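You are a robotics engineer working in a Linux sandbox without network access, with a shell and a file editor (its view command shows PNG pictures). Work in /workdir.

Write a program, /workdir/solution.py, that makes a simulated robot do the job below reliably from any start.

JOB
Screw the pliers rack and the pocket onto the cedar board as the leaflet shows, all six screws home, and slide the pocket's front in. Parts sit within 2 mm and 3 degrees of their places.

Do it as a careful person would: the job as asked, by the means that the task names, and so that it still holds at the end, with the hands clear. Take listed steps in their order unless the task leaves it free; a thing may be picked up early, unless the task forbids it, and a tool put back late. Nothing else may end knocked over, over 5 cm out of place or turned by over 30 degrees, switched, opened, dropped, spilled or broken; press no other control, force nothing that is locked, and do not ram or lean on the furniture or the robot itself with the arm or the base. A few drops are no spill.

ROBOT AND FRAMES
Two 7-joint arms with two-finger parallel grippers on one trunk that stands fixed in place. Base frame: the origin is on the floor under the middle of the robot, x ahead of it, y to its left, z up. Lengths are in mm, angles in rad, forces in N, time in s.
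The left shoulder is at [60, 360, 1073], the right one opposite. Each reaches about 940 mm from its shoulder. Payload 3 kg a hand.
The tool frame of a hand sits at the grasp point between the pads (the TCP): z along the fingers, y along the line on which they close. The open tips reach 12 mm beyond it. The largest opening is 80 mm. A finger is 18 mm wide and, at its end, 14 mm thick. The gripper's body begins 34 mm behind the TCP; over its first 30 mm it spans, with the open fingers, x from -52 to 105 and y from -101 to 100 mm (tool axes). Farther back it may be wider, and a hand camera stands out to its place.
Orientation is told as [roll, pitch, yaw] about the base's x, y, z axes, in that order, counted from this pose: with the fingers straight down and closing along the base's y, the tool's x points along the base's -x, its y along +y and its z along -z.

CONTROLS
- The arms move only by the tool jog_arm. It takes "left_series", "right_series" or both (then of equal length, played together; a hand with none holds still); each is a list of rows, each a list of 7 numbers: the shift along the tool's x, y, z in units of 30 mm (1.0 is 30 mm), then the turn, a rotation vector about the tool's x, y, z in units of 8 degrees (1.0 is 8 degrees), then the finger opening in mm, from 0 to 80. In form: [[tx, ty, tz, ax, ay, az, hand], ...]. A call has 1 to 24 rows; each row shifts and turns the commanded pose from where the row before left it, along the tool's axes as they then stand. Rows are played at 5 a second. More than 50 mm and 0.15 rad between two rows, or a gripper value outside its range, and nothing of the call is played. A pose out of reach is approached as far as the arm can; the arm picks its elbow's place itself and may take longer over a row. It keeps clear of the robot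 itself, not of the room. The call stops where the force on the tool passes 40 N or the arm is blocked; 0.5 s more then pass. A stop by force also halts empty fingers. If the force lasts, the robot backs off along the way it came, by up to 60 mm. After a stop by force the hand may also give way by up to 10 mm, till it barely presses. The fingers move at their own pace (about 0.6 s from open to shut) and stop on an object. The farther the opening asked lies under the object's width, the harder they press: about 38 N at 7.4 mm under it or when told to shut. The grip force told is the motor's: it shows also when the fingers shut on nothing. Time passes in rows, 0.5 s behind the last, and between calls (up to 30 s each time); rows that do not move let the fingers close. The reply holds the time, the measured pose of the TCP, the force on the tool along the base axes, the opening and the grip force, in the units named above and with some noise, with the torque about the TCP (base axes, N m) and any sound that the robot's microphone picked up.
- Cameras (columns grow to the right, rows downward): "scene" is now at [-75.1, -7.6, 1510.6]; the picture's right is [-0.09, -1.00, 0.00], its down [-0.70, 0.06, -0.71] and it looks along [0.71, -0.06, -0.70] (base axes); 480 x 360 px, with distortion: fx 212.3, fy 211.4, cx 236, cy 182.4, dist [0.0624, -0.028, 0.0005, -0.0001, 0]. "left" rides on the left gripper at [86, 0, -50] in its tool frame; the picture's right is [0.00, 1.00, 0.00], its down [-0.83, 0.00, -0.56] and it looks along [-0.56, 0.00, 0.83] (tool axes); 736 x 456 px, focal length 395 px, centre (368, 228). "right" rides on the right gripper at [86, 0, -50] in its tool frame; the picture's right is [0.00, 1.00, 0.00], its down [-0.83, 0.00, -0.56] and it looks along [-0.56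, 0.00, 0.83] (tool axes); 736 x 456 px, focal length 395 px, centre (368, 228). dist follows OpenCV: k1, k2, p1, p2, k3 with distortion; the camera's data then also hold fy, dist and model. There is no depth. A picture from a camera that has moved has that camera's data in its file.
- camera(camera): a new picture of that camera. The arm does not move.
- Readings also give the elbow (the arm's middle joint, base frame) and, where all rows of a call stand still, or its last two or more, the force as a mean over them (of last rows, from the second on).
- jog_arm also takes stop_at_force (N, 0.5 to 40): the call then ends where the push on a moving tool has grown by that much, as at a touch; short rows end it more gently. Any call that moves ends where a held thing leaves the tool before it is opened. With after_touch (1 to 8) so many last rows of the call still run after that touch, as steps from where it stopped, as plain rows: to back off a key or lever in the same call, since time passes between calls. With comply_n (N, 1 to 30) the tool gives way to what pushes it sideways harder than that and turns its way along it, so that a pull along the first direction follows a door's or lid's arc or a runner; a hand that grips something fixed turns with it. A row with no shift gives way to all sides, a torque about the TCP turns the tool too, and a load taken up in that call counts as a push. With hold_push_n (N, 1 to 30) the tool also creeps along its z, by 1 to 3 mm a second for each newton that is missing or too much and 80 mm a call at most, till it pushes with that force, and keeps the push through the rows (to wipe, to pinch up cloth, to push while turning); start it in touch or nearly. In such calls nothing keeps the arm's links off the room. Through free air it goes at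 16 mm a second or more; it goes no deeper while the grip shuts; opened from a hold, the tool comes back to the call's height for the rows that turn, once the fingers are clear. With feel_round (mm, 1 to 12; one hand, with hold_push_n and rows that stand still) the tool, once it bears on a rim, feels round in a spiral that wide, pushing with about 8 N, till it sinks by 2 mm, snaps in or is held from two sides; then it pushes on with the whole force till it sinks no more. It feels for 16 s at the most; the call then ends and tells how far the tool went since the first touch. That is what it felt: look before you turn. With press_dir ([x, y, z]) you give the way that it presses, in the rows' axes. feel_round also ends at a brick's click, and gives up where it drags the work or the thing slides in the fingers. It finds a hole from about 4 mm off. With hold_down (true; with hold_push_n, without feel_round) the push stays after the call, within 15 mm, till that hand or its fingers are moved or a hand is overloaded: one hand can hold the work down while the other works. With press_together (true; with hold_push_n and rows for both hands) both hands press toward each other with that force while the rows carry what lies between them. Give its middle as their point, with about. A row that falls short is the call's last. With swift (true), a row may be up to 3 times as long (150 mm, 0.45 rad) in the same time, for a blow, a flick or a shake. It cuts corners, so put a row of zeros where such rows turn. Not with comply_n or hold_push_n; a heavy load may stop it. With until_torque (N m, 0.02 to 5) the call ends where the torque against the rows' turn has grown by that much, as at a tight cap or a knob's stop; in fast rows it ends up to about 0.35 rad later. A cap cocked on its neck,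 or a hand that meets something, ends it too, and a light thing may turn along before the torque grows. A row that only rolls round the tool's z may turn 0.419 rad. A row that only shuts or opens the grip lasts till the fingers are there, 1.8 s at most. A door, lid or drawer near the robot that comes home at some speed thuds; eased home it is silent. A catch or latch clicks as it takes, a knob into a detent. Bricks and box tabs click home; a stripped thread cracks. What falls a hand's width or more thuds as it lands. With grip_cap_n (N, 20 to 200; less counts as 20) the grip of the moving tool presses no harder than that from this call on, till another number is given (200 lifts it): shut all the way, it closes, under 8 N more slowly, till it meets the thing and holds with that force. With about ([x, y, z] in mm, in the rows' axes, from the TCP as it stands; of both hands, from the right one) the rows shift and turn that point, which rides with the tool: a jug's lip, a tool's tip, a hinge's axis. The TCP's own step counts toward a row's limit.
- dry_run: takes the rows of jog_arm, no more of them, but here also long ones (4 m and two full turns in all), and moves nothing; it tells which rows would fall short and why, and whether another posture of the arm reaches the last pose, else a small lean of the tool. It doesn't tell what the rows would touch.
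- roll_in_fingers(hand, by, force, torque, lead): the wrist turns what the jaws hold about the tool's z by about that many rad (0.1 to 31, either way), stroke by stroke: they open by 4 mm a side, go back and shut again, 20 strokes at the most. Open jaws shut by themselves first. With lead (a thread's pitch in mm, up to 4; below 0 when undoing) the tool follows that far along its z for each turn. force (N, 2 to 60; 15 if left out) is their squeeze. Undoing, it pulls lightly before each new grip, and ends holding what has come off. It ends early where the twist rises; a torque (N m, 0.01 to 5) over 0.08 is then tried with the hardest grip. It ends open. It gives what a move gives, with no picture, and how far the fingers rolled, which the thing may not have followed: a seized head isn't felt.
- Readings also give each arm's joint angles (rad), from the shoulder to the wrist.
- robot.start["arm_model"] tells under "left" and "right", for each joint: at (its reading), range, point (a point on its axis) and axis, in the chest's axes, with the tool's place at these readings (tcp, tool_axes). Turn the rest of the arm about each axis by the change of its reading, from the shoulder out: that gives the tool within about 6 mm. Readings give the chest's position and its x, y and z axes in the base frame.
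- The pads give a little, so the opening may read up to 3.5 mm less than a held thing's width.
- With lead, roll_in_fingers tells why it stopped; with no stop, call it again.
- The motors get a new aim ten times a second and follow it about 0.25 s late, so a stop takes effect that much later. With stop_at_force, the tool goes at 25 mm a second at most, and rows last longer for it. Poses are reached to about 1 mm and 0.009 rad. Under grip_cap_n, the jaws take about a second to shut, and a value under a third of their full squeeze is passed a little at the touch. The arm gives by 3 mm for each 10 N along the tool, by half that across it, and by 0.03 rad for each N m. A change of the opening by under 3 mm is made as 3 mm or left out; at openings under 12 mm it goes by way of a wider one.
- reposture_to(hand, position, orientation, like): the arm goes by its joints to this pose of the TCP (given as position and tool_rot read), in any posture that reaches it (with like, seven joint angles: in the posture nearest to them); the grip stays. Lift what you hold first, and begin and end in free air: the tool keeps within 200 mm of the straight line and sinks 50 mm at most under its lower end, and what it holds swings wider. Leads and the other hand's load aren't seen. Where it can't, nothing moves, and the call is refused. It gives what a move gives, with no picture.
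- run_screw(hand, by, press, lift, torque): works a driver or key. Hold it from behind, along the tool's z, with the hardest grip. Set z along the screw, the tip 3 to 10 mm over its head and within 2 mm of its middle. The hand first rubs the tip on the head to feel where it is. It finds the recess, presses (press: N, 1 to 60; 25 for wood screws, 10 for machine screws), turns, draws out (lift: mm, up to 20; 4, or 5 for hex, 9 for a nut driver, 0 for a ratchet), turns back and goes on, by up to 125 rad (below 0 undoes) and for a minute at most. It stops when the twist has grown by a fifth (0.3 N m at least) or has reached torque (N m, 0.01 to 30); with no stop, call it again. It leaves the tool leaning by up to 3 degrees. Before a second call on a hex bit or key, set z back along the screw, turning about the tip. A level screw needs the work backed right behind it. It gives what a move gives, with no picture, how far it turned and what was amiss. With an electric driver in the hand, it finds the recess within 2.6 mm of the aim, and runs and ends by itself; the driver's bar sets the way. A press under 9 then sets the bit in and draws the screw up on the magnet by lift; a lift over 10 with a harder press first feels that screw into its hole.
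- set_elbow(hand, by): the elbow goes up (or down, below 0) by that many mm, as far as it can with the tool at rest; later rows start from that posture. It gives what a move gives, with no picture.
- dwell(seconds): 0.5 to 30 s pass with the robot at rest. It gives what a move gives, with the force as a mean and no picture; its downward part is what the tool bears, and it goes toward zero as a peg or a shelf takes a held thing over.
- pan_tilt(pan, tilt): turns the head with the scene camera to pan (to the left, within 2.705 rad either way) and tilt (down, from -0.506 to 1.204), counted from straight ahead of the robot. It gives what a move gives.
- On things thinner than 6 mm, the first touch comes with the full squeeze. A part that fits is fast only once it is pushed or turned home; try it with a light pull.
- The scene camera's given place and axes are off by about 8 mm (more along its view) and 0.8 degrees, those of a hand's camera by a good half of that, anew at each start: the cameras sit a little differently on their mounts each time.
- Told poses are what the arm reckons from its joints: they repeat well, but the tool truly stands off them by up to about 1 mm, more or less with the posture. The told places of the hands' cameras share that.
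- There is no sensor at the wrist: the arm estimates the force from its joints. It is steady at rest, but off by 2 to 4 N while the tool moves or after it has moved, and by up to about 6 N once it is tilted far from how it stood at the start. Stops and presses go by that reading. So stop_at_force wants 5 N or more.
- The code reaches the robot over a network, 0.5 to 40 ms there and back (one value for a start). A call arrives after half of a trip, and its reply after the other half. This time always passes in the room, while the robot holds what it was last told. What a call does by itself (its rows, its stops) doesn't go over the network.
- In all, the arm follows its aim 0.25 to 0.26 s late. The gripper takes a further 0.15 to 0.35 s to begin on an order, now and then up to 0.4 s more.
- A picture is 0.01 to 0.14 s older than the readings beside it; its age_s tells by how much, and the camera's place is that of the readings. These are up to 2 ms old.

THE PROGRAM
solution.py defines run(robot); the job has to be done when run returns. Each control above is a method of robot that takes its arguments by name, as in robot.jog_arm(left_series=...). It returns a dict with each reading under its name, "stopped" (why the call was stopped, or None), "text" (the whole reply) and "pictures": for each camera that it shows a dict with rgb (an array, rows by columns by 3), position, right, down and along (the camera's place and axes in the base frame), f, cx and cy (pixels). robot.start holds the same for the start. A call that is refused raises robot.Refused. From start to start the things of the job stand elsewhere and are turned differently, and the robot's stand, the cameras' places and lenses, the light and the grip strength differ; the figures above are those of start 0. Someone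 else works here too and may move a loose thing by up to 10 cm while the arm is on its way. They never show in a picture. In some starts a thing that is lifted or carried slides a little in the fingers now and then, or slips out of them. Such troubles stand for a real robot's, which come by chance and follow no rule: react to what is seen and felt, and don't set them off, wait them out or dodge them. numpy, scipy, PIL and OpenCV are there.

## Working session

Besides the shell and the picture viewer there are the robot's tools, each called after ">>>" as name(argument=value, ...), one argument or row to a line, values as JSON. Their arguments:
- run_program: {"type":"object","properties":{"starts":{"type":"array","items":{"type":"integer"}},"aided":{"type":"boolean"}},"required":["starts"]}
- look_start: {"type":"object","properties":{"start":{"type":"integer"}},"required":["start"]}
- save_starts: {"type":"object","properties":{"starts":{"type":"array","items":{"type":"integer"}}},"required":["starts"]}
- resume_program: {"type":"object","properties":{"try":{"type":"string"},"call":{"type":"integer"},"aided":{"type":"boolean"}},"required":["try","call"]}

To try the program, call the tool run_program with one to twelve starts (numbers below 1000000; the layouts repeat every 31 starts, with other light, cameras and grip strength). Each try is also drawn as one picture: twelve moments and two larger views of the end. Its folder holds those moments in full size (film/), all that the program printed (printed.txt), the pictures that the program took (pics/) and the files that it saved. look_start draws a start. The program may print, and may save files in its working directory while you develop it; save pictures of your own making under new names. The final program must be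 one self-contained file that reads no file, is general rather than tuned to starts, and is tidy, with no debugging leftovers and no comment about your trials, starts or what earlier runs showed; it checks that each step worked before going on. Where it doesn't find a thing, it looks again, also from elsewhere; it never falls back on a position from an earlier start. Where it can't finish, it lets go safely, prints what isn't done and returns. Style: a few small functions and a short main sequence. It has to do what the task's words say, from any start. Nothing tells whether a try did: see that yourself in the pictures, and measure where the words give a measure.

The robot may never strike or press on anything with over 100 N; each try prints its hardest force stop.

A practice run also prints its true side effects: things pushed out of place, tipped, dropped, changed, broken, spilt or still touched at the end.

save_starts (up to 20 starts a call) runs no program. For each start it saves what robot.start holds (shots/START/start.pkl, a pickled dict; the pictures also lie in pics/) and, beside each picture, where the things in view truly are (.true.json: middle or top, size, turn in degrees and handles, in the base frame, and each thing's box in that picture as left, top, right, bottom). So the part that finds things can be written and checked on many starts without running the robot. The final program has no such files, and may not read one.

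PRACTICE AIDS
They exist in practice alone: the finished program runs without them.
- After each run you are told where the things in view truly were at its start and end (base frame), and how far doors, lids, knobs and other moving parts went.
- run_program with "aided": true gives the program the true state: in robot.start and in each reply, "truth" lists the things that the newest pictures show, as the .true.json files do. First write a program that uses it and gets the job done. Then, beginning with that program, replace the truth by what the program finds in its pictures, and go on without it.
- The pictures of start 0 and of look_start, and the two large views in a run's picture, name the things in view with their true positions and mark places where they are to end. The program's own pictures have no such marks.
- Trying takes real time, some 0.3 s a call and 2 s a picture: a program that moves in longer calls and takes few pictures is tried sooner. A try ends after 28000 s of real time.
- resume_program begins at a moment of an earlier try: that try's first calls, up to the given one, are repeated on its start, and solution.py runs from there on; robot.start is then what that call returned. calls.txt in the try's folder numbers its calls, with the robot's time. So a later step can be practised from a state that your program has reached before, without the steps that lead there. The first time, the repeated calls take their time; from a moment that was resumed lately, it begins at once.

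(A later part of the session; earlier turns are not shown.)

```bash
cd /workdir; cat dev/p2.py dev/p3.py
```

```text
# ---------------------------------------------------------------- arms

class Arm:
    """An arm with its gripper and hand camera."""

    def __init__(self, robot, side):
        self.robot, self.side, self.sign = robot, side, 1 if side == 'left' else -1
        self.shoulder = np.array([60.0, 360.0 * self.sign, 1073.0])
        self.rest = hand_at((560, 450 * self.sign, 1080))
        self.grip, self.mount, self.calibrated = 80.0, nominal_mount(), False
        self.note(robot.start)
        self.easy_joints = list(self.joints)
        self.table_colour = table_colour(robot.start['pictures'][side])

    def note(self, reply):
        roll, pitch, yaw = reply[f'{self.side}_tool_rot']
        self.pose = frame(*reply[f'{self.side}_position'], yaw, pitch, roll) @ DOWN
        self.opening, self.squeeze = reply[f'{self.side}_opening'], reply[f'{self.side}_finger_force']
        self.push, self.joints = reply[f'{self.side}_wrist_force'][2], reply[f'{self.side}_joint angles']
        return reply

    @property
    def height(self):
        return self.pose[2, 3]

    def holds(self, thing):
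        return self.squeeze > 10 and abs(self.opening - thing.width + 0.5) < 3.5

    def bearing(self, point):
        return np.arctan2(*(point[:2] - self.shoulder[:2])[::-1])

    def twist(self, pose):
        """The hand's yaw against the arm's direction, as the wrist has to wind it."""
        middle = -0.79 * self.sign
        return middle + wrap(yaw_of(pose) - self.bearing(pose[:3, 3]) - middle)

    def slack(self, pose):
        """How far (mm) the pose lies within the arm's reach."""
        flange = apply(inv(pose), self.shoulder) + (0, 0, 207)
        wound = abs(self.twist(pose) + 0.79 * self.sign)
        return min(716 - np.hypot(norm(flange[:2]) - 88, flange[2]), 200 * (2.7 - wound))

    def way(self, start, goal, count):
        """Poses from start to goal, the wrist turning the way round that it can."""
        ends = [[*pose[:3, 3], self.twist(pose) + self.bearing(pose[:3, 3]),
                 *Rotation.from_matrix((pose @ DOWN)[:3, :3]).as_euler('xyz')[1::-1]] for pose in (start, goal)]
        return [frame(*numbers) @ DOWN for numbers in np.linspace(*ends, count + 1)[1:]]

    def steps(self, start, goal, pace):
        angle = sum(apart(a, b)[1] for a, b in itertools.pairwise([start, *self.way(start, goal, 4)]))
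        return 1 + int(max(apart(start, goal)[0] / pace, angle / min(0.13, pace / 100)))

    def rows(self, poses):
        changes = [inv(a) @ b for a, b in itertools.pairwise([self.pose, *poses])]
        return [[*(change[:3, 3] / 30).tolist(), *(Rotation.from_matrix(change[:3, :3]).as_rotvec(True) / 8).tolist(),
                 float(self.grip)] for change in changes]

    def jog(self, rows, **options):
        """Plays rows; gives why they were stopped, if they were."""
        for first in range(0, len(rows), 24):
            reply = self.note(self.robot.jog_arm(**{f'{self.side}_series': rows[first:first + 24]}, **options))
            if reply['stopped']:
                return reply['stopped']
        return None

    def probe(self, *goals, pace=40.0, **options):
        """Goes through these poses, pace mm a row, and comes to rest; gives why it was stopped, if it was."""
        poses = [self.pose]
        for goal in goals:
            poses += self.way(poses[-1], goal, self.steps(poses[-1], goal, pace))
        return self.jog(self.rows(poses[1:] + poses[-1:]), **options)

    def move(self, *goals, **options):
        stopped = self.probe(*goals, **options)
        require(not stopped, str(stopped).split(';')[0])

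    def travel(self, goal, height, pace=40.0):
        """Goes to a pose at no less than that height on the way."""
        over = [raised(pose, max(0, height - pose[2, 3])) for pose in (self.pose, goal)]
        self.move(*over, goal, pace=pace)
        if apart(self.pose, goal)[0] > 3:
            self.move(goal)
        require(apart(self.pose, goal)[0] < 6, f'the {self.side} hand does not get to its place')

    def settle(self, goal, points, within):
        """Comes to a pose until these points (tool frame) lie that near their places, seen from above."""
        aim = goal
        for _ in range(8):
            self.move(raised(aim, 4), aim, pace=12 if aim is goal else 4)
            require(self.push < 8, f'the {self.side} hand bears on something')
            misses = apply(goal, points) - apply(self.pose, points)
            log('   settle', misses.mean(0).round(2), np.ptp(misses[:, :2], axis=0).max().round(2))
            if norm(misses[:, :2], axis=1).max() < within:
                return
            askew = np.ptp(misses[:, :2], axis=0).max() > 1.5 * within
            aim = self.way(goal, self.pose, 3)[0] if askew else frame(*0.7 * misses.mean(0)) @ self.pose
            within += 0.03
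        require(np.abs(misses).max() < 2.5, f'the {self.side} hand does not settle at its place')

    @property
    def wound_up(self):
        return abs(self.joints[0]) > 1.6 or abs(self.joints[2]) > 0.9

    def retire(self):
        """Takes the hand aside and, if the elbow has wandered, gives the arm an easy posture again where it can."""
        if apart(self.pose, self.rest)[0] > 10:
            self.travel(self.rest, self.height if self.height > TABLE + 260 else TABLE + 130)
        if self.wound_up:
            with contextlib.suppress(self.robot.Refused):
                self.note(self.robot.reposture_to(hand=self.side, position=self.rest[:3, 3].tolist(),
                                                  orientation=[0, 0, 0], like=self.easy_joints))

        self.grip = opening
        self.jog(self.rows([self.pose] * (3 + int(abs(opening - self.opening) / 25))))

    def press(self, force, rows=3, shift=(0, 0, 0), **options):
        """Pushes straight down with that force, the hand shifting that much at the start."""
        poses = [frame(*np.multiply(shift, min(1, row / 2))) @ self.pose for row in range(1, rows + 1)]
        return self.jog(self.rows(poses), hold_push_n=force, press_dir=(-self.pose[2, :3]).tolist(), **options)

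    def look(self, things):
        picture = self.robot.camera(camera=self.side)['pictures'][self.side]
        self.pose = self.pose.copy()
        self.pose[:3, :3] = told_turn(picture)
        return View(picture, self, things)

    def sight(self, target, distance, yaw, tilt=0.0):
        """A pose in reach from which the camera looks at target."""
        for more, lean in itertools.product((0, 50, 100, 200), np.arange(tilt, tilt + 0.5, 0.05)):
            pose = hand_at((0, 0, 0), yaw, lean)
            pose[:3, 3] = target - apply(pose @ self.mount, [0, 0, distance + more])
            if self.slack(pose) > 8 and pose[2, 3] > TABLE + 75:
                return pose
        raise Setback(f'the {self.side} camera cannot be brought to look there')


# ---------------------------------------------------------------- finding the things

PARTS = [BAR, FRONT, SPACER, SPACER, BLOCK, BLOCK]
OUTLOOKS = [(500, 220, 1100, 0), (540, 340, 1060, 0.25), (560, 140, 1080, 0), (560, 380, 1060, 0), (420, 260, 1140, 0.15)]


class Bench:
    """The robot's two arms and what is known of the table and the things on it."""

    def __init__(self, robot):
        self.robot, self.table, self.outlooks = robot, Table(), itertools.cycle(OUTLOOKS)
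        self.arms = self.left, self.right = Arm(robot, 'left'), Arm(robot, 'right')
        self.things = [Thing(shape) for shape in (BOARD, HOLDER, STAND, *PARTS)]
        self.board, self.holder, self.stand = self.things[:3]
        self.aim_errors = [np.zeros(3)]

    def all(self, kind):
        return [thing for thing in self.things if thing.kind is kind]

    def loose(self):
        return [thing for thing in self.things if thing.kind in PARTS and thing.carrier is None]

    def held(self, arm):
        return next((thing for thing in self.things if thing.carrier is arm), None)

    def use(self, arm):
        """Gets the other arm out of this one's way."""
        (self.left if arm is self.right else self.right).retire()
        if arm.wound_up:
            arm.retire()
        return arm

    def lost(self):
        return [thing for thing in self.things if thing.local is NOWHERE]

    def part_at(self, *places):
        """The part that is mounted at one of these places of the board, if there is one."""
        return next((part for part in self.things for place in places
                     if part.carrier is self.board and apart(part.local, place)[0] < 14), None)


def move_both(bench, ways, pace=40.0, **options):
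    """Takes both hands through their poses in step."""
    poses = [[arm.pose] for arm in bench.arms]
    for goals in zip(*ways):
        count = max(arm.steps(way[-1], goal, pace) for arm, way, goal in zip(bench.arms, poses, goals))
        for arm, way, goal in zip(bench.arms, poses, goals):
            way += arm.way(way[-1], goal, count)
    series = {f'{arm.side}_series': arm.rows(way[1:] + way[-1:]) for arm, way in zip(bench.arms, poses)}
    for first in range(0, len(poses[0]), 24):
        reply = bench.robot.jog_arm(**{name: rows[first:first + 24] for name, rows in series.items()}, **options)
        for arm in bench.arms:
            arm.note(reply)
        require(not reply['stopped'], str(reply['stopped']).split(';')[0])


def find_lost(bench, views):
    """Gives the lost things the places where these views show them."""
    for kind in dict.fromkeys(thing.kind for thing in bench.lost()):
        lost = [thing for thing in bench.lost() if thing.kind is kind]
        found = [seen for view in views for shape in lost[0].forms for seen in sightings(view, shape, bench.table)]
        for _, seen in sorted(found, key=lambda sighting: -sighting[0]):
            in_reach = kind not in PARTS or norm(seen.middle - bench.left.shoulder) < 1040
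            if lost and in_reach and all(seen.gap(other) > -6 for other in bench.things if other.carrier is None):
                lost[-1].shape = seen.shape
                lost.pop().put(seen.pose)
                log('found', kind.name, desc(seen.pose)[:4], round(_, 2), '' if seen.shape is kind else 'SIDEWAYS')


def look_at(bench, point, distance, yaw):
    """A view of that point by the left camera."""
    arm = bench.use(bench.left)
    arm.travel(arm.sight(point, distance, yaw), CARRY + 40)
    return arm.look(bench.things)


def search_near(bench, part):
    """Looks for a dropped part by its edges alone, since it may lie on wood of its own colour."""
    x, y, _ = part.last_seen
    target = np.array([x, y, TABLE + 20])
    views = [look_at(bench, target, 250, bench.left.bearing(target) + turn) for turn in (-0.5, 0.5)]
    levels = {TABLE} | {round(thing.top) for thing in bench.things if thing.distance(target) < 70 and thing.top < TABLE + 55}
    yaws = np.arange(0, 2 * np.pi if part.kind is FRONT else np.pi, 0.32)
    places, found = grid(frame(x, y), 48, 16).reshape(-1, 3), []
    for guess in map(Thing, part.forms):
        fits = [fit(views[0], guess, 11, start=frame(*place + level * UP, yaw))
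                for place, level, yaw in itertools.product(places, levels, yaws)]
        for pose, _ in sorted(fits, key=lambda found: -found[1] * share_shown(views[0], guess, found[0]))[:25]:
            for view in views * 2:
                pose = fit(view, guess, 2, fine=ANYHOW, start=pose)[0]
            merit = sum(fit(view, guess, 0, start=pose)[1] * share_shown(view, guess, pose) for view in views)
            log('near', desc(pose), round(_, 2), round(merit, 2))
            if merit > 1.15 and all(twin.distance(pose[:3, 3]) > 0 for twin in bench.all(part.kind)):
                found.append((merit, guess.shape, pose))
    if found:
        _, part.shape, pose = max(found, key=lambda sighting: sighting[0])
        part.put(pose)


def survey(bench):
    """Checks the places of the known things and finds the others, from one outlook after another."""
    unchecked = [thing for thing in bench.things if thing.carrier is None and thing not in bench.lost()]
    for x, y, z, tilt in itertools.islice(bench.outlooks, len(OUTLOOKS)):
        move_both(bench, [[hand_at((x, y * arm.sign, z), 0, tilt)] for arm in bench.arms])
        views = [arm.look(bench.things) for arm in bench.arms]
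        for view in views:
            bench.table.extend(view)
        for thing in list(unchecked):
            facing = [view for view in views if share_shown(view, thing, thing.pose) > 0.65]
            if facing:
                unchecked.remove(thing)
                if not any(confirm(view, thing, 10) for view in sorted(facing, key=lambda v: apart(v.tool, thing.pose))):
                    thing.lose()
        find_lost(bench, views)
        if not bench.lost():
            return
    for part in bench.lost():
        if part.kind in PARTS and part.last_seen is not None:
            search_near(bench, part)
    require(not bench.lost(), 'not found: ' + ', '.join(thing.shape.name for thing in bench.lost()))


def pilots_seen(view, board):
    """The board's pilot holes that the view shows, with their pixels, allowing for a camera that sits far off its place."""
    starts = [frame(*shift * view.camera[:3, 2]) @ board.pose for shift in range(-24, 25, 8)]
    pose, match = best_of(fit(view, board, 14, fine=ANYHOW, start=start) for start in starts)
    dots = [(view, hole, pilot_pixel(view, board, pose, hole)) for hole in PILOTS if match > 0.5]
    return [dot for dot in dots if dot[2] is not None]


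def calibrate(bench, arm):
    """Works out how the hand's camera sits on its mount, from several looks at the pilot holes."""
    board, arm.mount = bench.board, nominal_mount()
    start = raised(board.pose, TABLE - board.pose[2, 3])
    target = apply(start, [-55 if bench.use(arm) is bench.left else 50, 10, 16])
    ahead, dots = (arm.bearing(target) + yaw_of(start) + QUARTER) / 2, []
    for turn, distance, tilt in [(0, 340, -0.3), (0.8, 270, 0), (0, 270, 0.25), (-0.8, 270, 0), (0, 210, -0.2)]:
        arm.travel(arm.sight(target, distance, ahead + turn, tilt), 0)
        dots += pilots_seen(arm.look(bench.things), board)
    require(len(dots) >= 10, 'the pilot holes of the board are not seen')

    def misses(numbers):
        arm.mount = nominal_mount() @ frame(*numbers[:3], *numbers[3:6] / 200)
        board.put(start @ frame(*numbers[6:9], numbers[9] / 200))
        seen = [(view.on_plane(pixel, board.pose[2, 3] + hole[2]) - apply(board.pose, hole))[:2]
                for view, hole, pixel in dots]
        return np.concatenate([np.arcsinh(4 * np.ravel(seen)) / 4, 0.02 * numbers[:6], 0.2 * numbers[8:9]])

    result = least_squares(misses, np.zeros(10))
    log('calib', arm.side, len(dots), result.x.round(2).tolist(), np.percentile(np.abs(result.fun[:-7]), [50, 90, 100]).round(2))
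    require(np.percentile(np.abs(misses(result.x)), 70) < 0.4, f'the looks of the {arm.side} camera do not agree')
    board.put(raised(board.pose, TABLE - board.pose[2, 3]))
    arm.calibrated = True


def sights_of(arm, part):
    """Poses from which the camera sees a spacer's top or both sides of a block; none if they are out of reach."""
    along = wrap(2 * (yaw_of(part.pose) - arm.bearing(part.middle))) / 2 + arm.bearing(part.middle)
    try:
        return [arm.sight(part.middle, 190, along + turn, tilt)
                for turn, tilt in ([(-0.7, 0.15), (0.7, 0.15)] if part.kind is BLOCK else [(0, -0.2)])]
    except Setback:
        return []


def inspect(bench, part):
    """Looks at a spacer or block to tell which way round it lies; False if its countersink is not on top."""
    arm, holes, grooves = bench.use(bench.left), [], []
    for sight in sights_of(arm, part):
        arm.travel(sight, TABLE + 90)
        view = arm.look(bench.things)
        expect(view, part, 12)
        ways_round = [part.pose, part.pose @ frame(yaw=np.pi)]
        holes.append([hole_radius(view, pose @ frame(20 * (part.kind is SPACER), 0, 20)) for pose in ways_round])
        grooves.append([groove_shade(view, part, pose) for pose in ways_round])
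    log('marks', part.shape.name, np.round(holes, 1).tolist(), np.round(grooves, 2).tolist())
    if len(part.forms) > 1 and (part.shape is not part.kind or np.max(holes) < 3.2):
        return False
    marks = np.max(grooves if part.kind is BLOCK else holes, axis=0)
    part.put(ways_round[marks.argmax()])
    part.known = marks.max() > 1.3 * marks.min() + 0.06
    return True
```

```bash
cd /workdir; cat dev/p4.py
```

```text
# ---------------------------------------------------------------- handling the parts

def grips(shape, tilt):
    """Ways to hold a part: the tool's pose in the part's frame, and the width between the pads."""
    near = frame(-20 if tilt else 0, 0, 4 * tilt) @ hand_at((0, 0, 0), 0, tilt)
    if shape is FRONT:
        return [(frame(28, 0, 19.5, yaw) @ near, 10) for yaw in (QUARTER, -QUARTER)] + \
               [(hand_at((28, 0, 18), yaw, tilt), 65) for yaw in (0, np.pi)]
    return [(frame(0, 0, min(18, shape.size[2] + 1), yaw) @ near, shape.size[1]) for yaw in (0, np.pi)]


def finger_room(bench, part, hand, width):
    """The free room beside the part where the fingers of that hand pose go."""
    pads = apply(hand, [(x, side * width / 2, 6) for x in (-10, 0, 10) for side in (-1, 1)])
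    higher = [thing for thing in bench.things if thing is not part and thing.top > hand[2, 3] - 13.5]
    return min(thing.distance(pads).min() for thing in higher)


def choose_grip(bench, part, goals=None):
    """The handiest upright grip for taking the part to one of the goals; with none, a leaning one will do."""
    arm, options = bench.left, []
    for tilt in [0] if goals else np.arange(0, 0.56, 0.05):
        for (grip, width), goal in itertools.product(grips(part.shape, tilt), goals or [part.pose]):
            hands = [part.pose @ grip, goal @ grip]
            room = finger_room(bench, part, hands[0], width)
            if min(map(arm.slack, hands)) > 0 and room > 19:
                cost = 5 * tilt + sum(abs(arm.twist(hand)) for hand in hands) + (room < 24) + (width > 60)
                options.append((cost, grip, width, goal))
    return min(options, key=lambda option: option[0])[1:] if options else None


def check_hold(bench, arm, view):
    """Measures whether and how the part has slid in the fingers; False if the view does not show it there."""
    part = bench.held(arm)
    require(arm.holds(part), f'the {part.shape.name} has slipped out of the fingers')
    across, *sliding = ('y', 'x', 'z', 'pitch') if part.width > 10 else ('x', 'y', 'z', 'roll')
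    start = part.pose @ inv(part.bias)
    still = fit(view, part, 0, [across], start=start)[1]
    pose, match = best_of(fit(view, part, reach, sliding, ANYHOW, start) for reach in (3, 7, 14))
    log('hold', part.shape.name, desc(inv(start) @ pose), round(still, 2), round(match, 2))
    if match > max(0.5, still + 0.15):
        part.put(pose @ part.bias, arm)
    return max(still, match) > 0.45


def grasp(bench, arm, part, grip, width):
    """Comes down on a part from just above, grips it and measures how it lies in the fingers."""
    hand = part.pose @ grip
    arm.settle(raised(hand, 25), [(20, 0, 0), (-20, 0, 0)], 0.8)
    arm.move(raised(hand, 6), pace=8)
    arm.move(hand, pace=2, stop_at_force=15)
    arm.set_grip(0)
    require(abs(arm.opening - width + 0.5) < 3, f'the fingers have not closed on the {part.shape.name}')
    view = arm.look(bench.things)
    seen, match = fit(view, part, 4, ('x', 'y', 'z'), LEVEL)
    log('grasp', desc(inv(part.pose) @ seen), desc(inv(arm.pose @ inv(grip)) @ seen), round(match, 2))
    insist(match > 0.4, part)
    part.take(arm, width, seen, view.camera[:3, 2])


def pick(bench, arm, part, grip, width):
    """Takes a part after a last look at it, and lifts it."""
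    arm.grip = min(80.0, width + 2 * np.clip(finger_room(bench, part, part.pose @ grip, width) - 18, 3.5, 12))
    arm.travel(raised(part.pose @ grip, 45), CARRY)
    view = arm.look(bench.things)
    insist(confirm(view, part, 8) and ends_match(view, part) > 0.55, part)
    grasp(bench, arm, part, grip, width)
    arm.move(raised(arm.pose, 40), pace=10)
    require(arm.holds(part), f'the {part.shape.name} has slipped out of the fingers')


def let_go(bench, arm, carrier=None):
    """Opens the fingers a little and lifts the hand off its part."""
    part = bench.held(arm)
    part.put(part.pose, carrier)
    arm.set_grip(min(80.0, part.width + 9))
    arm.move(raised(arm.pose, 50), pace=15)


def lower(bench, arm, goal):
    """Sets the held part down at goal with a light push; gives how far above it the part has stayed."""
    part = bench.held(arm)
    hand = goal @ inv(part.local)
    arm.probe(raised(hand, 0.5), pace=2, stop_at_force=20)
    arm.press(7)
    return arm.height - hand[2, 3]


def free_spot(bench, part, lane):
    """The nearest pose on the table where the held part lies clear of everything and is easy to take again."""
    arm, others = bench.left, [thing for thing in bench.things if thing.carrier is None] + list(lane)
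    spots = [frame(x, y, TABLE, turn + yaw_of(part.pose) - yaw_of(arm.pose))
             for x in range(540, 860, 20) for y in range(-100, 700, 20)
             for turn in ((0, -0.8, -QUARTER) if part.shape is BAR else (0,))]
    for room in (36, 26, 20):
        for spot in sorted(spots, key=lambda spot: apart(spot, part.pose)[0]):
            parked = Thing(part.shape, spot)
            if (arm.slack(hand_at(parked.middle)) > 2 * room - 32 and arm.slack(spot @ inv(part.local)) > 8
                    and bench.table.margin(parked.points).min() > room - 12
                    and all(parked.gap(other) > room for other in others)):
                return spot
    raise Setback(f'there is no free spot for the {part.shape.name}')


def put_down(bench, arm, lane=()):
    """Lays the held part on a free spot off the board's lane; the right hand lays the front back on the blocks."""
    part, carrier = bench.held(bench.use(arm)), None if arm is bench.left else bench.board
    spot = carrier.pose @ ON_BLOCKS if carrier else free_spot(bench, part, lane)
    log('put down', part.shape.name, desc(spot))
    arm.travel(raised(spot @ inv(part.local), 40), CARRY, 25)
    seen = check_hold(bench, arm, arm.look(bench.things))
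    if seen:
        arm.probe(raised(spot @ inv(part.local), 6), pace=10)
    flat = abs(lower(bench, arm, spot)) < 6
    let_go(bench, arm)
    part.put(spot, carrier)
    insist(seen and flat, part)


def in_the_way(thing, lane, room):
    gaps = [thing.gap(passing) for passing in lane]
    return gaps[-1] < room or min(gaps) < min(room, gaps[0] - 2)


def way_out(bench, part):
    """The shortest shift that takes a part to where the fingers get at it."""
    start = part.pose
    others = [thing for thing in bench.things if thing is not part and thing.top > start[2, 3] + 4]
    for length, angle in itertools.product((20, 35, 50, 70, 100), np.arange(16) * np.pi / 8):
        shift = -length * np.array([np.cos(angle), np.sin(angle), 0])
        lane = [Thing(part.shape, frame(*share * shift) @ start) for share in np.linspace(0, 1, 8)]
        if bench.table.margin(lane[-1].points).min() > 10 and not any(in_the_way(thing, lane, 8) for thing in others):
            part.put(frame(*0.75 * shift) @ start)
            free = choose_grip(bench, part)
            part.put(start)
            if free:
                return frame(*shift)
    raise Setback(f'the {part.shape.name} cannot be reached')


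def slide_clear(bench, part):
    """Draws a part that is hemmed in or too far off into the open, with the fingertips pressed on it."""
    arm, shift = bench.use(bench.left), way_out(bench, part)
    point = apply(part.pose, (0, 0, part.shape.face)) + 15 * UP
    touches = [hand_at(point, arm.bearing(point), tilt) for tilt in np.arange(0, 0.66, 0.05)]
    touch = next((touch for touch in touches if min(arm.slack(touch), arm.slack(shift @ touch)) > 3), touches[-1])
    log('slide', desc(part.pose), desc(shift), desc(touch))
    arm.grip = 0.0
    arm.travel(raised(touch, 20), CARRY)
    arm.move(touch, pace=5, stop_at_force=10)
    arm.press(7)
    arm.move(shift @ arm.pose, pace=6, hold_push_n=7, press_dir=(-arm.pose[2, :3]).tolist())
    arm.move(raised(arm.pose, 40))
    arm.grip = 80.0
    part.put(shift @ part.pose)
    expect(look_at(bench, part.middle, 230, arm.bearing(part.middle)), part, 14)


def park(bench, part, lane=()):
    if not choose_grip(bench, part):
        slide_clear(bench, part)
    choice = choose_grip(bench, part)
    require(choice, f'the {part.shape.name} cannot be reached')
    pick(bench, bench.use(bench.left), part, *choice[:2])
    put_down(bench, bench.left, lane)


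def tipping_pose(bench, part):
    """The lowest free pose at which the hand, leaning over, has the held part past its balance."""
    arm, others = bench.left, [thing for thing in bench.things if thing.carrier not in bench.arms]
    leaning = hand_at((0, 0, 0), 0, -np.arctan2(*part.shape.size[1:]) - 0.05)
    on_edge = 1 - apply(leaning @ part.local, corners(part.shape.bounds))[:, 2].min()
    around, options = np.vstack([thing.points for thing in others]), []
    for x, y, yaw in itertools.product(range(540, 820, 15), range(100, 700, 15), (-2.1, -1.5, -0.8, 0)):
        spot = frame(x, y, TABLE, yaw)
        ahead, aside, up = apply(inv(spot), around).T
        below_body = up[(abs(ahead - 35) < 65) & (abs(aside) < 110)].max(initial=0)
        hand = raised(spot @ leaning, max(on_edge, below_body + 2 - apply(leaning, GRIPPER_EDGE)[2]))
        if (not np.any((abs(ahead) < 34) & (abs(aside) < part.width / 2 + 24)) and bench.board.distance(spot[:3, 3]) > 0
                and bench.table.margin(spot[:3, 3]) > 45 and min(arm.slack(hand), arm.slack(spot @ DOWN) - 50) > 5):
            options.append((hand[2, 3] + 0.01 * apart(spot, part.pose)[0], hand))
    require(options, f'there is no room to turn the {part.shape.name} over')
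    return min(options, key=lambda option: option[0])[1]


def roll_over(bench, part):
    """Takes a tumbled part by its ends and tips it onto its next face, always the same way round."""
    arm, (length, _, height) = bench.use(bench.left), part.shape.size
    ends = [frame(0, 0, height + 1, yaw) @ hand_at((0, 0, 0), 0, 0.15) for yaw in (QUARTER, -QUARTER)]
    grip = min(ends, key=lambda grip: abs(arm.twist(part.pose @ grip) + 0.79))
    if arm.slack(part.pose @ grip) < 0 or finger_room(bench, part, part.pose @ grip, length) < 24:
        return park(bench, part)
    pick(bench, arm, part, grip, length)
    hand = tipping_pose(bench, part)
    log('tip over', desc(hand))
    arm.travel(raised(hand, 15), CARRY + 10, 25)
    arm.probe(hand, pace=3, stop_at_force=12)
    let_go(bench, arm)
    part.put(frame(*part.middle[:2], TABLE, yaw_of(hand) + QUARTER))
    expect(look_at(bench, part.middle, 230, arm.bearing(part.middle)), part, 24)


def get_to_know(bench, part):
    """Finds out how a spacer or block lies, and sets it upright if it has tumbled."""
    for _ in range(8):
        if part.known:
            return
        if sights_of(bench.left, part) and not inspect(bench, part):
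            roll_over(bench, part)
        elif not part.known:
            park(bench, part)
    require(part.known, f'the {part.shape.name} does not come to lie upright')


def offset(part, place):
    """How far the part's corners lie from that pose: sideways, and up or down."""
    points = corners(part.shape.bounds)
    gaps = apply(part.pose, points) - apply(place, points)
    return norm(gaps[:, :2], axis=1).max(), np.abs(gaps[:, 2]).max()


def fetch(bench, shape, goal):
    """Takes the handiest loose part of that shape. Gives it, its grip, and the turn by which it may differ from goal."""
    parts = [part for part in bench.loose() if part.kind is shape]
    require(parts, f'no {shape.name} is left on the table')
    for part in parts:
        get_to_know(bench, part)
    goals = [goal, goal @ frame(yaw=np.pi)] if shape is BAR else [goal]
    part = min(parts, key=lambda part: round(abs(wrap(yaw_of(part.pose) - yaw_of(goal))) / np.pi) * 1000
               + norm(part.middle - goal[:3, 3]))
    if not choose_grip(bench, part, goals):
        park(bench, part)
    choice = choose_grip(bench, part, goals)
    require(choice, f'the {shape.name} cannot be taken to its place')
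    pick(bench, bench.use(bench.left), part, *choice[:2])
    return part, choice[0], inv(goal) @ choice[2]


def seat(bench, part, place):
    """Sets the held part on its place and lets go; gives how far it is then seen to lie from it."""
    arm, board = bench.left, bench.board
    goal = board.pose @ place
    arm.settle(raised(goal @ inv(part.local), 6), apply(part.local, corners(part.shape.bounds)[::2]), 0.35)
    proud = lower(bench, arm, goal)
    log('proud', round(proud, 2), offset(part, goal))
    if proud > 1.8 and part.shape in (SPACER, BLOCK):
        arm.press(10, feel_round=2.5)
        log('felt', offset(part, goal))
    let_go(bench, arm)
    view = arm.look(bench.things)
    expect(view, board)
    pose, match = fit(view, part, 6, fine=ANYHOW, start=board.pose @ place)
    part.put(pose)
    insist(match > 0.45 and ends_match(view, part) > 0.55, part)
    log('mounted', part.shape.name, desc(inv(board.pose @ place) @ pose), np.round([*offset(part, board.pose @ place), match], 2))
    return offset(part, board.pose @ place)


def mount(bench, shape, place):
    """Sets a part on its place, which is told in the board's frame, and corrects it till it sits there."""
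    arm, board = bench.left, bench.board
    part, grip, turn = fetch(bench, shape, board.pose @ place)
    arm.travel(frame(-10, 30, 40) @ board.pose @ place @ turn @ inv(part.local), CARRY, 25)
    view = arm.look(bench.things)
    require(check_hold(bench, arm, view), f'the {shape.name} is not seen in the fingers')
    expect(view, board)
    require(arm.slack(board.pose @ place @ turn @ inv(part.local)) > -4, f'the {shape.name} has turned in the fingers')
    for allowed in np.array([0.9, 1.1, 1.3, 1.5]) + {BAR: 0.6, FRONT: 3}.get(shape, 0):
        aside, above = seat(bench, part, place @ turn)
        if aside < allowed and above < 1.7:
            part.put(board.pose @ place, board)
            return
        grasp(bench, arm, part, grip, part.width)
        arm.move(raised(arm.pose, 8), pace=4)
    raise Setback(f'the {shape.name} does not sit in its place')


# ---------------------------------------------------------------- bringing the board within reach

DRIVER_TILT, TIP_CARRY = 0.3, TABLE + 103


def board_slack(bench, pose):
    """How well both hands reach all their work on a board at that pose."""
    block = hand_at(apply(pose, (146, 0, 34)), yaw_of(pose) + QUARTER)
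    screw = apply(pose, (-145, 20, TIP_CARRY + DRIVER_GRIP - TABLE))
    entry = hand_at(apply(pose, (106, 100, 45)), yaw_of(pose) + np.pi)
    right = bench.right
    return min(bench.left.slack(block), right.slack(hand_at(screw, right.bearing(screw), DRIVER_TILT)), right.slack(entry))


def lane_of(start, goal, bend):
    """The board on its way to goal; a bend over 1 makes it go more sideways first."""
    turn, shift = wrap(yaw_of(goal) - yaw_of(start)), goal[:2, 3] - start[:2, 3]
    return [Thing(BOARD, frame(*start[:2, 3] + shift * [t ** bend, 1 - (1 - t) ** bend], TABLE, yaw_of(start) + t * turn))
            for t in np.linspace(0, 1, 11)]


def plan_lane(bench):
    """The board's way to where both hands reach it, past the stand and the tool block."""
    start, fixed = bench.board.pose, [bench.stand, bench.holder]
    goals = [frame(x, y, TABLE, np.radians(yaw)) for x in range(610, 720, 10) for y in range(-10, 140, 10)
             for yaw in range(-102, -77, 4)]
    rated = [(min(board_slack(bench, goal), 18) - 0.03 * apart(start, goal)[0] - 5 * apart(start, goal)[1], goal)
             for goal in goals if board_slack(bench, goal) > 2
             and bench.table.margin(apply(goal, corners(BOARD.bounds))).min() > 0]
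    for room, (_, goal), bend in itertools.product((16, 5), sorted(rated, key=lambda rating: -rating[0]), (1, 1.5, 2, 4)):
        lane = lane_of(start, goal, bend)
        if not any(in_the_way(thing, lane, room) for thing in fixed):
            return lane
    raise Setback('there is no room for the board within reach of both hands')


def drag(bench, lane):
    """Draws the board along the lane with a fingertip of each hand pressed on it."""
    for tilt in np.arange(0, 0.5, 0.05):
        touches = [hand_at((x, -54, 31), QUARTER, tilt) for x in (-150, 112)]
        if all(arm.slack(raised(lane[0].pose @ touch, 20)) > 4 for arm, touch in zip(bench.arms, touches)):
            break
    for arm in bench.arms:
        arm.grip = 0.0
    for height, pace in [(150, 40), (20, 25), (2, 5)]:
        move_both(bench, [[raised(lane[0].pose @ touch, height)] for touch in touches], pace)
    move_both(bench, [[arm.pose] * 3 for arm in bench.arms], hold_push_n=10)
    pressed = [inv(lane[0].pose) @ arm.pose for arm in bench.arms]
    steps = lane[1:] if apart(lane[0].pose, lane[-1].pose)[0] > 60 else lane[-1:]
    move_both(bench, [[step.pose @ touch for step in steps] for touch in pressed], 22, hold_push_n=10)
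    bench.board.put(lane[-1].pose)
    move_both(bench, [[raised(arm.pose, 120)] for arm in bench.arms])


def see_board(bench, lane):
    """Finds the board at the end of the lane, or wherever along it it has stayed."""
    board = bench.board
    view = look_at(bench, lane[-1].middle, 330, yaw_of(lane[-1].pose) + QUARTER)
    board.put(best_of(fit(view, board, 25, start=step.pose) for step in lane)[0])
    expect(view, board)


def bring_board(bench):
    """Clears a lane and draws the board to where both hands reach all of it; the fingertips may slip on the way."""
    board = bench.board
    for _ in range(3):
        lane = plan_lane(bench)
        log('lane', desc(lane[0].pose), desc(lane[-1].pose), board_slack(bench, lane[-1].pose))
        for part in sorted(bench.loose(), key=lambda part: part.middle[0]):
            if in_the_way(part, lane, 26):
                park(bench, part, lane)
        see_board(bench, lane[:1])
        require(apart(board.pose, lane[0].pose)[0] < 8, 'the board has been moved')
        drag(bench, lane)
        see_board(bench, lane)
        if board_slack(bench, board.pose) > 0.6 * board_slack(bench, lane[-1].pose):
            return
    require(board_slack(bench, board.pose) > 0, 'the board has not come within reach')
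```

```bash
cd /workdir; cat dev/p5.py
```

```text
# ---------------------------------------------------------------- the driver and the screws

SCREW, BIT_DEPTH, POINT = 32.0, 3.0, 2.7
GIVE = np.array([0.19, 0.0, 0.3])  # how the tip gives way under a push: mm per N, in the driver's frame
NUDGES = [np.array([radius * np.cos(2.4 * k), radius * np.sin(2.4 * k), 0])
          for k, radius in enumerate([0, 0, *np.linspace(1.0, 2.6, 12)])]


def with_tip(bench, point, yaw=None):
    """The right hand's pose that has the driver upright with its tip at that point."""
    arm = bench.right
    return frame(*point, arm.bearing(point) if yaw is None else yaw) @ inv(bench.held(arm).local)


def tip_height(bench):
    return bench.held(bench.right).pose[2, 3]


def carry_tip(bench, point, yaw=None):
    bench.right.travel(with_tip(bench, point, yaw), TIP_CARRY + DRIVER_GRIP)


def lift_tip(bench, height=TIP_CARRY):
    arm, driver = bench.right, bench.held(bench.right)
    if driver.load:
        arm.move(driver.pose @ frame(*GIVE * driver.load) @ inv(driver.local), pace=3)
        driver.load = 0
    arm.move(raised(arm.pose, height - tip_height(bench)), pace=12)


def driver_seen(view, driver):
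    """The pose that the view suggests for the held driver, which can slide and pivot between the pads."""
    pose = fit(view, driver, 4, ('y', 'roll'), start=driver.pose @ inv(driver.bias))[0]
    pose, match = fit(view, driver, 7, ('z', 'pitch'), ('y', 'z', 'pitch', 'roll'), pose)
    require(match > 0.6 and view.arm.holds(driver), 'the driver is not seen in the fingers')
    return pose


def check_driver(bench, view):
    driver = bench.held(bench.right)
    pose = driver_seen(view, driver) @ driver.bias
    log('driver', desc(inv(driver.pose) @ pose), 'tip in tool', (inv(view.tool) @ pose)[:3, 3].round(2).tolist())
    driver.put(pose, bench.right)


def look_past_driver(bench, target, side, height=TIP_CARRY):
    """A view that has target beside the held driver, to its right (side 1) or left (-1)."""
    arm, pose = bench.right, with_tip(bench, (*target[:2], height))
    camera = pose @ arm.mount
    ray = camera[:3, :3] @ (-0.42 * side, -0.33, 1)
    seen = camera[:3, 3] + ray * (target[2] - camera[2, 3]) / ray[2]
    arm.travel(frame(*(target - seen)) @ pose, TIP_CARRY + DRIVER_GRIP)
    view = arm.look(bench.things)
    check_driver(bench, view)
    return view


def aim_tip(bench, point, yaw=None):
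    """Brings the tip to a point just over its work."""
    pose, tip = with_tip(bench, point, yaw), bench.held(bench.right).local[:3, 3]
    bench.right.travel(raised(pose, 6), TIP_CARRY + DRIVER_GRIP)
    bench.right.settle(pose, [tip], 0.4)


def driver_home(holder):
    """The driver's pose in the left hole of the tool block."""
    return holder.pose @ frame(yaw=0 if holder.pose[1, 0] < 0 else np.pi) @ frame(-42, 0, 6, QUARTER)


def porch(holder):
    """A point for the tip in front of the driver's hole, from where the way in is free."""
    return apply(driver_home(holder), (-120, 0, TIP_CARRY - TABLE - 6))


def take_driver(bench):
    arm, holder = bench.use(bench.right), bench.holder
    arm.grip = 80.0
    arm.travel(arm.sight(holder.middle + 35 * UP, 390, yaw_of(driver_home(holder))), TABLE + 280)
    view = arm.look(bench.things)
    expect(view, holder, 12)
    driver = Thing(DRIVER, driver_home(holder))
    for tilt in np.arange(DRIVER_TILT, 0.66, 0.03):
        grip = hand_at((0, 0, DRIVER_GRIP), 0, tilt)
        if arm.slack(raised(driver.pose @ grip, 80)) > 2:
            break
    arm.travel(raised(driver.pose @ grip, 55), TABLE + 270)
    pose, match = fit(arm.look(bench.things), driver, 6, ('x', 'y'))
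    log('driver in holder', tilt, desc(inv(driver.pose) @ pose), match)
    require(match > 0.5, 'the driver is not seen in the tool block')
    arm.settle(raised(pose @ grip, 8), [(0, 0, 0)], 0.6)
    arm.move(pose @ grip, pace=3)
    arm.set_grip(0)
    require(abs(arm.opening - 42) < 3, 'the fingers have not closed on the driver')
    view = arm.look(bench.things)
    driver.take(arm, 42, pose, UP)
    seen = driver_seen(view, driver)
    driver.take(arm, 42, seen, (view.camera - seen)[:3, 3])
    log('bias', desc(driver.bias), desc(inv(pose) @ seen @ driver.bias))
    bench.things.append(driver)
    lift_tip(bench, TABLE + 84)
    arm.move(with_tip(bench, porch(holder), yaw_of(pose)))


def return_driver(bench):
    arm, holder, driver = bench.use(bench.right), bench.holder, bench.held(bench.right)
    view = look_past_driver(bench, apply(driver_home(holder), (0, 0, 64)), 1, TIP_CARRY + 20)
    expect(view, holder, 8)
    home = driver_home(holder)
    carry_tip(bench, porch(holder), yaw_of(home))
    over = with_tip(bench, home[:3, 3] + 68 * UP, yaw_of(home))
    arm.move(raised(over, 10))
    arm.settle(over, [driver.local[:3, 3]], 0.4)
    arm.move(raised(over, -14), pace=2, stop_at_force=10)
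    arm.move(raised(over, -65), pace=5, stop_at_force=15)
    arm.press(6)
    log('returned', tip_height(bench) - home[2, 3])
    require(tip_height(bench) < home[2, 3] + 5, 'the driver has not gone into its hole')
    arm.set_grip(80)
    bench.things.remove(driver)
    arm.move(raised(arm.pose, 60), pace=15)
    arm.travel(arm.rest, TABLE + 270)


def screw_heads(bench):
    """Looks at the stand; gives the heads of the screws in it, the nearest first."""
    view = look_past_driver(bench, bench.stand.middle, 1)
    expect(view, bench.stand, 10)
    places = [bench.stand.pose @ frame(x, y, 37) for x in (-30, 0, 30) for y in (-15, 15)]
    log('heads', [[round(float(view.likeness(grid(place, 2.4, 0.8), t).mean()), 2) for t in (STEEL, TAN)] for place in places])
    heads = [place[:3, 3] for place in places
             if (view.likeness(grid(place, 2.4, 0.8), STEEL) - 0.3 * view.likeness(grid(place, 2.4, 0.8), TAN)).mean() > 0.1]
    return sorted(heads, key=lambda head: head[0] - head[1])


def set_bit(bench, head):
    """Presses the bit on a head till it turns and drops in, allowing for the arm's giving way forward."""
    arm, driver = bench.right, bench.held(bench.right)
    aim_tip(bench, head + 3 * UP)
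    log('   aimed', np.round(apply(inv(driver.pose), head), 1))
    as_held, level = inv(driver.local), raised(driver.pose, head[2] - tip_height(bench))
    arm.move(level @ as_held, level @ frame(-2.3, 0, -4.5) @ as_held, pace=1.3)
    log('   pressed', np.round(apply(inv(driver.pose), head), 1))
    if tip_height(bench) > head[2] - 1.6:
        arm.move(*[driver.pose @ frame(1.5 * np.cos(a), 1.5 * np.sin(a), -0.1 * a) @ as_held for a in range(8)])
        log('   circled', np.round(apply(inv(driver.pose), head), 1))


def take_screw(bench):
    """Draws a screw from the stand on the magnetic bit, unless one is out already that has not yet bitten."""
    left = 6 - sum(len(part.started) for part in bench.things)
    for nudge in NUDGES:
        heads = screw_heads(bench)
        if len(heads) < left:
            return
        set_bit(bench, heads[0] + 1.3 * nudge)
        lift_tip(bench)
    raise Setback('no screw comes with the bit')


def feel_down(bench, *points):
    """Takes the tip slowly through these points, without turning the driver, till it bears on something."""
    arm, tip = bench.right, bench.held(bench.right).pose[:3, 3]
    arm.probe(*[frame(*point - tip) @ arm.pose for point in points], pace=1.5, stop_at_force=7)
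    log('   rests', np.round(bench.held(arm).pose[:3, 3] - bench.mouth, 1))
    return tip_height(bench)


def thread_screw(bench, mouth):
    """Lowers the screw on the bit into the part's hole, feeling for it."""
    for nudge in NUDGES[1:]:
        aim_tip(bench, mouth + nudge + (SCREW - BIT_DEPTH + 2) * UP)
        if any(feel_down(bench, mouth + nudge + 18 * UP) < mouth[2] + 22 for _ in range(2)):
            return
    raise Setback('the screw does not go into its hole')


def drive_to(bench, level, force):
    """Presses the driver, which makes it run, and keeps it upright till its tip is at that level or sinks no more."""
    arm, driver = bench.right, bench.held(bench.right)
    start = driver.pose
    for count in range(12):
        before, astray = tip_height(bench), apply(inv(start), driver.pose[:3, 3])
        shift = start[:3, :2] @ (GIVE * (driver.load - force) - 0.6 * astray)[:2]
        driver.load = force
        require(not arm.press(force, 6, shift), 'the driver has been stopped')
        log('   driving', force, np.round(bench.held(bench.right).pose[:3, 3] - bench.mouth, 1), 0)
        require(before - tip_height(bench) < 2.5 + force / 4, 'the bit has slipped off the screw')
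        if tip_height(bench) < level or count and before - tip_height(bench) < 0.25:
            break
    return tip_height(bench) < level


def start_screw(bench, rest):
    """Pecks with the screw till the tip rests as low as it does over the pilot hole, and the screw bites there.

    Gives where the tip has rested."""
    for count, nudge in enumerate(NUDGES):
        feel_down(bench, rest + nudge + 5 * UP, rest + nudge - 9 * UP)
        tip = bench.held(bench.right).pose[:3, 3]
        if tip[2] < rest[2] + 1.5 + 0.1 * count and drive_to(bench, rest[2] - 2.2, 15):
            return tip
        lift_tip(bench, rest[2] + 5)
    raise Setback('the screw has not found its pilot hole')


def hole_offset(bench, view, part, place, hole):
    """How far from its place the view shows the hole of a part that is not yet screwed tight."""
    if part.screwed:
        return np.zeros(3)
    part.put(part.pose)
    expect(view, part, 5)
    offset = apply(part.pose, (hole, 0, 0)) - apply(bench.board.pose @ place, (hole, 0, 0))
    log('place', desc(inv(bench.board.pose @ place) @ part.pose))
    require(part.started or norm(offset) < 3, f'the {part.shape.name} has left its place')
    part.put(part.pose, bench.board)
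    return offset


def look_at_board(bench, point):
    """Corrects the board's pose by a view past the held driver; gives the view and where it shows that point of the board."""
    view = look_past_driver(bench, apply(bench.board.pose, point), -1)
    expect(view, bench.board)
    return view, view.on_plane(view.project(apply(bench.board.pose, point)), TABLE + point[2])


def drive_screw(bench, place, hole, tight):
    """Screws the part at that place on the board through its hole at that x: home, or only till the screw has bitten."""
    part = bench.part_at(place)
    top, fresh = apply(place, (hole, 0, part.shape.size[2])), hole not in part.started
    if not bench.held(bench.use(bench.right)):
        take_driver(bench)
    if fresh:
        take_screw(bench)
    view, mouth = look_at_board(bench, top)
    bench.mouth = mouth
    error, standing = np.median(bench.aim_errors, axis=0), SCREW - part.shape.size[2] - POINT
    home = mouth + error - BIT_DEPTH * UP
    thread_screw(bench, mouth + error + hole_offset(bench, view, part, place, hole))
    rested = start_screw(bench, home + standing * UP)
    if fresh:
        require(rested[2] > home[2] + standing - 3, 'there is no screw on the bit')
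        bench.aim_errors.append(error + rested - home - standing * UP)
        part.started.append(hole)
        log('aim error', bench.aim_errors[-1].round(1))
    if tight:
        drive_to(bench, home[2] + 4, 19)
        drive_to(bench, home[2] - 5, 29)
        log('screwed', np.round([tip_height(bench) - home[2]], 2))
        require(-4.5 < tip_height(bench) - home[2] < 1.8, 'the screw is not home')
        part.screwed.append(hole)
    lift_tip(bench)
    confirm(look_at_board(bench, top)[0], part, 3 if tight else 10)
    log('moved', (apply(bench.board.pose, top) - mouth).round(1), 'local', desc(part.local))


# ---------------------------------------------------------------- the pocket's front

ON_BLOCKS, IN_GROOVES, HOME = frame(106, -10, 36, QUARTER), frame(106, 47, 26, QUARTER), frame(106, 5, 26, QUARTER)


def in_grooves(bench, gap=0.0):
    """The front's pose in line with the grooves, as the blocks have come to stand, that far from home."""
    turn = np.mean([wrap(2 * yaw_of(block.local) - np.pi) / 2 for block in bench.all(BLOCK)])
    return bench.board.pose @ frame(106, 0, 26, QUARTER + turn) @ frame(5 + gap)


def gap_seen(bench, held_as):
    """How far the front is from home. The board slides easily, so this takes a new look at it."""
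    arm, board = bench.right, bench.board
    front = Thing(FRONT, arm.pose @ held_as)
    view = arm.look([front if thing.shape is FRONT else thing for thing in bench.things])
    pose, match = fit(view, board, 12)
    require(match > 0.45, 'the board is not seen under the front')
    log('board', desc(inv(board.pose) @ pose), round(match, 2))
    board.put(pose)
    log('advance', desc(inv(in_grooves(bench)) @ front.pose))
    return (inv(in_grooves(bench)) @ front.pose)[0, 3]


def advance(bench, held_as, gap):
    """Moves the front on toward that gap; gives the gap reached."""
    bench.right.probe(in_grooves(bench, gap) @ inv(held_as), pace=3, stop_at_force=12)
    return gap_seen(bench, held_as)


def way_in(bench):
    """The front's poses on its way in: one corner first, then against that groove's wall for the other to follow."""
    poses = []
    for step, gap in enumerate(np.linspace(62, 46, 22)):
        aside, yaw = np.interp(gap, [53.5, 55.5], [1.2, -2]), np.interp(gap, [46, 51], [0, 0.1])
        poses.append(in_grooves(bench, gap) @ frame(-33, aside, 0.8 * np.sin(step) * (gap > 49), yaw) @ frame(33))
    return poses


def enter_front(bench):
    """The right hand takes the front off the blocks, which tells it their height, and sets it into their grooves."""
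    arm, front, (grip, width) = bench.use(bench.right), bench.part_at(ON_BLOCKS), grips(FRONT, 0)[0]
    arm.travel(raised(front.pose @ grip, 45), CARRY)
    expect(arm.look(bench.things), bench.board)
    pick(bench, arm, front, grip, width)
    arm.move(raised(in_grooves(bench, 66) @ inv(front.local), 25))
    for lift in (0, -0.8, 0.8, -1.5, 1.5):
        require(check_hold(bench, arm, arm.look(bench.things)), 'the front is not seen in the fingers')
        hands = [raised(pose @ inv(front.local), lift) for pose in way_in(bench)]
        arm.settle(hands[0], apply(front.local, corners(FRONT.solids[0])[::2]), 0.6)
        try:
            arm.probe(*hands, stop_at_force=12)
            if gap_seen(bench, front.local) < 51 and advance(bench, front.local, 40) < 46:
                let_go(bench, arm)
                return front.put(bench.board.pose @ IN_GROOVES, bench.board)
        finally:
            if bench.held(arm):
                arm.move(in_grooves(bench, 68) @ inv(front.local), pace=4)
    raise Setback('the front does not go into the grooves')


def push_front(bench):
    """Pushes the front home with one pad, which leaves it free to find its way in the grooves."""
    arm, front = bench.use(bench.right), bench.part_at(IN_GROOVES)
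    pushed_as, gap, arm.grip = inv(frame(-35) @ grips(FRONT, 0)[0][0]), 46, 80.0
    arm.travel(raised(in_grooves(bench, 54) @ inv(pushed_as), 30), CARRY)
    arm.move(in_grooves(bench, 54) @ inv(pushed_as), pace=5, stop_at_force=10)
    for _ in range(7):
        goal = max(gap - 16, -2.5)
        gap = advance(bench, pushed_as, goal)
        if goal < -2 and gap < 1.5:
            break
    arm.move(in_grooves(bench, gap + 4) @ inv(pushed_as), pace=3)
    arm.move(raised(arm.pose, 50), pace=15)
    pose, match = fit(arm.look(bench.things), front, 4, fine=ANYHOW, start=in_grooves(bench))
    log('front in', desc(inv(in_grooves(bench)) @ pose), match)
    short, aside, above = np.abs((inv(in_grooves(bench)) @ pose)[:3, 3])
    require(match > 0.5 and short < 1.5 and max(aside, above) < 3.5, 'the front is not home')
    front.put(bench.board.pose @ HOME, bench.board)


# ---------------------------------------------------------------- the job

LEAFLET = [('left spacer', SPACER, frame(-145, 0, 16, QUARTER), [20]),
           ('right spacer', SPACER, frame(-5, 0, 16, QUARTER), [20]),
           ('bar', BAR, frame(-75, -20, 36), [70, -70]),
           ('left block', BLOCK, frame(66, 0, 16, QUARTER), [0]),
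           ('right block', BLOCK, frame(146, 0, 16, -QUARTER), [0])]
MOST_SETBACKS = 14


def open_steps(bench):
    """What is left of the leaflet, in its order: what is to be done, the function and its arguments."""
    steps = []
    for name, shape, place, holes in LEAFLET:
        part = bench.part_at(place)
        if not part:
            steps.append((f'place the {name}', mount, (shape, place)))
        steps += [(f'start a screw of the {name}', drive_screw, (place, hole, False))
                  for hole in holes[1:] if not (part and hole in part.started)]
        steps += [(f'drive a screw of the {name}', drive_screw, (place, hole, True))
                  for hole in holes if not (part and hole in part.screwed)]
    if bench.all(DRIVER):
        steps.append(('put the driver back', return_driver, ()))
    for name, step, arguments, done_at in [('fetch the front', mount, (FRONT, ON_BLOCKS), (ON_BLOCKS, IN_GROOVES, HOME)),
                                           ('set the front into the grooves', enter_front, (), (IN_GROOVES, HOME)),
                                           ('push the front home', push_front, (), (HOME,))]:
        if not bench.part_at(*done_at):
            steps.append((name, step, arguments))
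    return steps


def lift_hands(bench):
    """Brings both hands up off the work, and notes what has slipped out of them."""
    for arm in bench.arms:
        thing = bench.held(arm)
        if thing and not arm.holds(thing):
            thing.lose()
            thing = None
        if thing is None and arm.grip < 80:
            arm.set_grip(min(80.0, arm.opening + 10))
        if thing and thing.shape is DRIVER:
            lift_tip(bench)
        else:
            height = np.clip(arm.height + (0 if thing else 50), TABLE + 130, TABLE + 340)
            arm.probe(raised(arm.pose, height - arm.height), pace=15)
            require(thing is None or arm.holds(thing), 'a part has slipped out of the fingers')


def beyond_repair(bench):
    """The names of lost things that cannot be taken up again: the driver, and a part that hangs on a screw."""
    return ', '.join(thing.shape.name for thing in bench.lost() if thing.kind is DRIVER or thing.started)


def get_ready(bench):
    """Takes stock of the table, lays down any held part and brings the board within reach."""
    lift_hands(bench)
    require(not beyond_repair(bench), f'the {beyond_repair(bench)} cannot be taken up again')
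    survey(bench)
    if not bench.left.calibrated:
        calibrate(bench, bench.right)
        calibrate(bench, bench.left)
        survey(bench)
    for arm in bench.arms[::-1]:
        if bench.held(arm) and bench.held(arm).shape is not DRIVER:
            put_down(bench, arm)
    if board_slack(bench, bench.board.pose) < (0 if bench.part_at(LEAFLET[0][2]) else 10):
        if bench.all(DRIVER):
            return_driver(bench)
        bring_board(bench)


def clear_hands(bench):
    """Lets go of what is still held, and takes both hands away."""
    lift_hands(bench)
    for arm in bench.arms:
        if bench.held(arm):
            return_driver(bench) if bench.held(arm).shape is DRIVER else put_down(bench, arm)
    for arm in bench.arms:
        bench.use(arm)


def attempt(bench, name, step, arguments=()):
    """Does a step; tells whether it has worked."""
    log('=== STEP', name)
    try:
        step(bench, *arguments)
    except (Setback, bench.robot.Refused) as setback:
        print(f'Trying to {name}: {setback}.')
        return False
    return True
```

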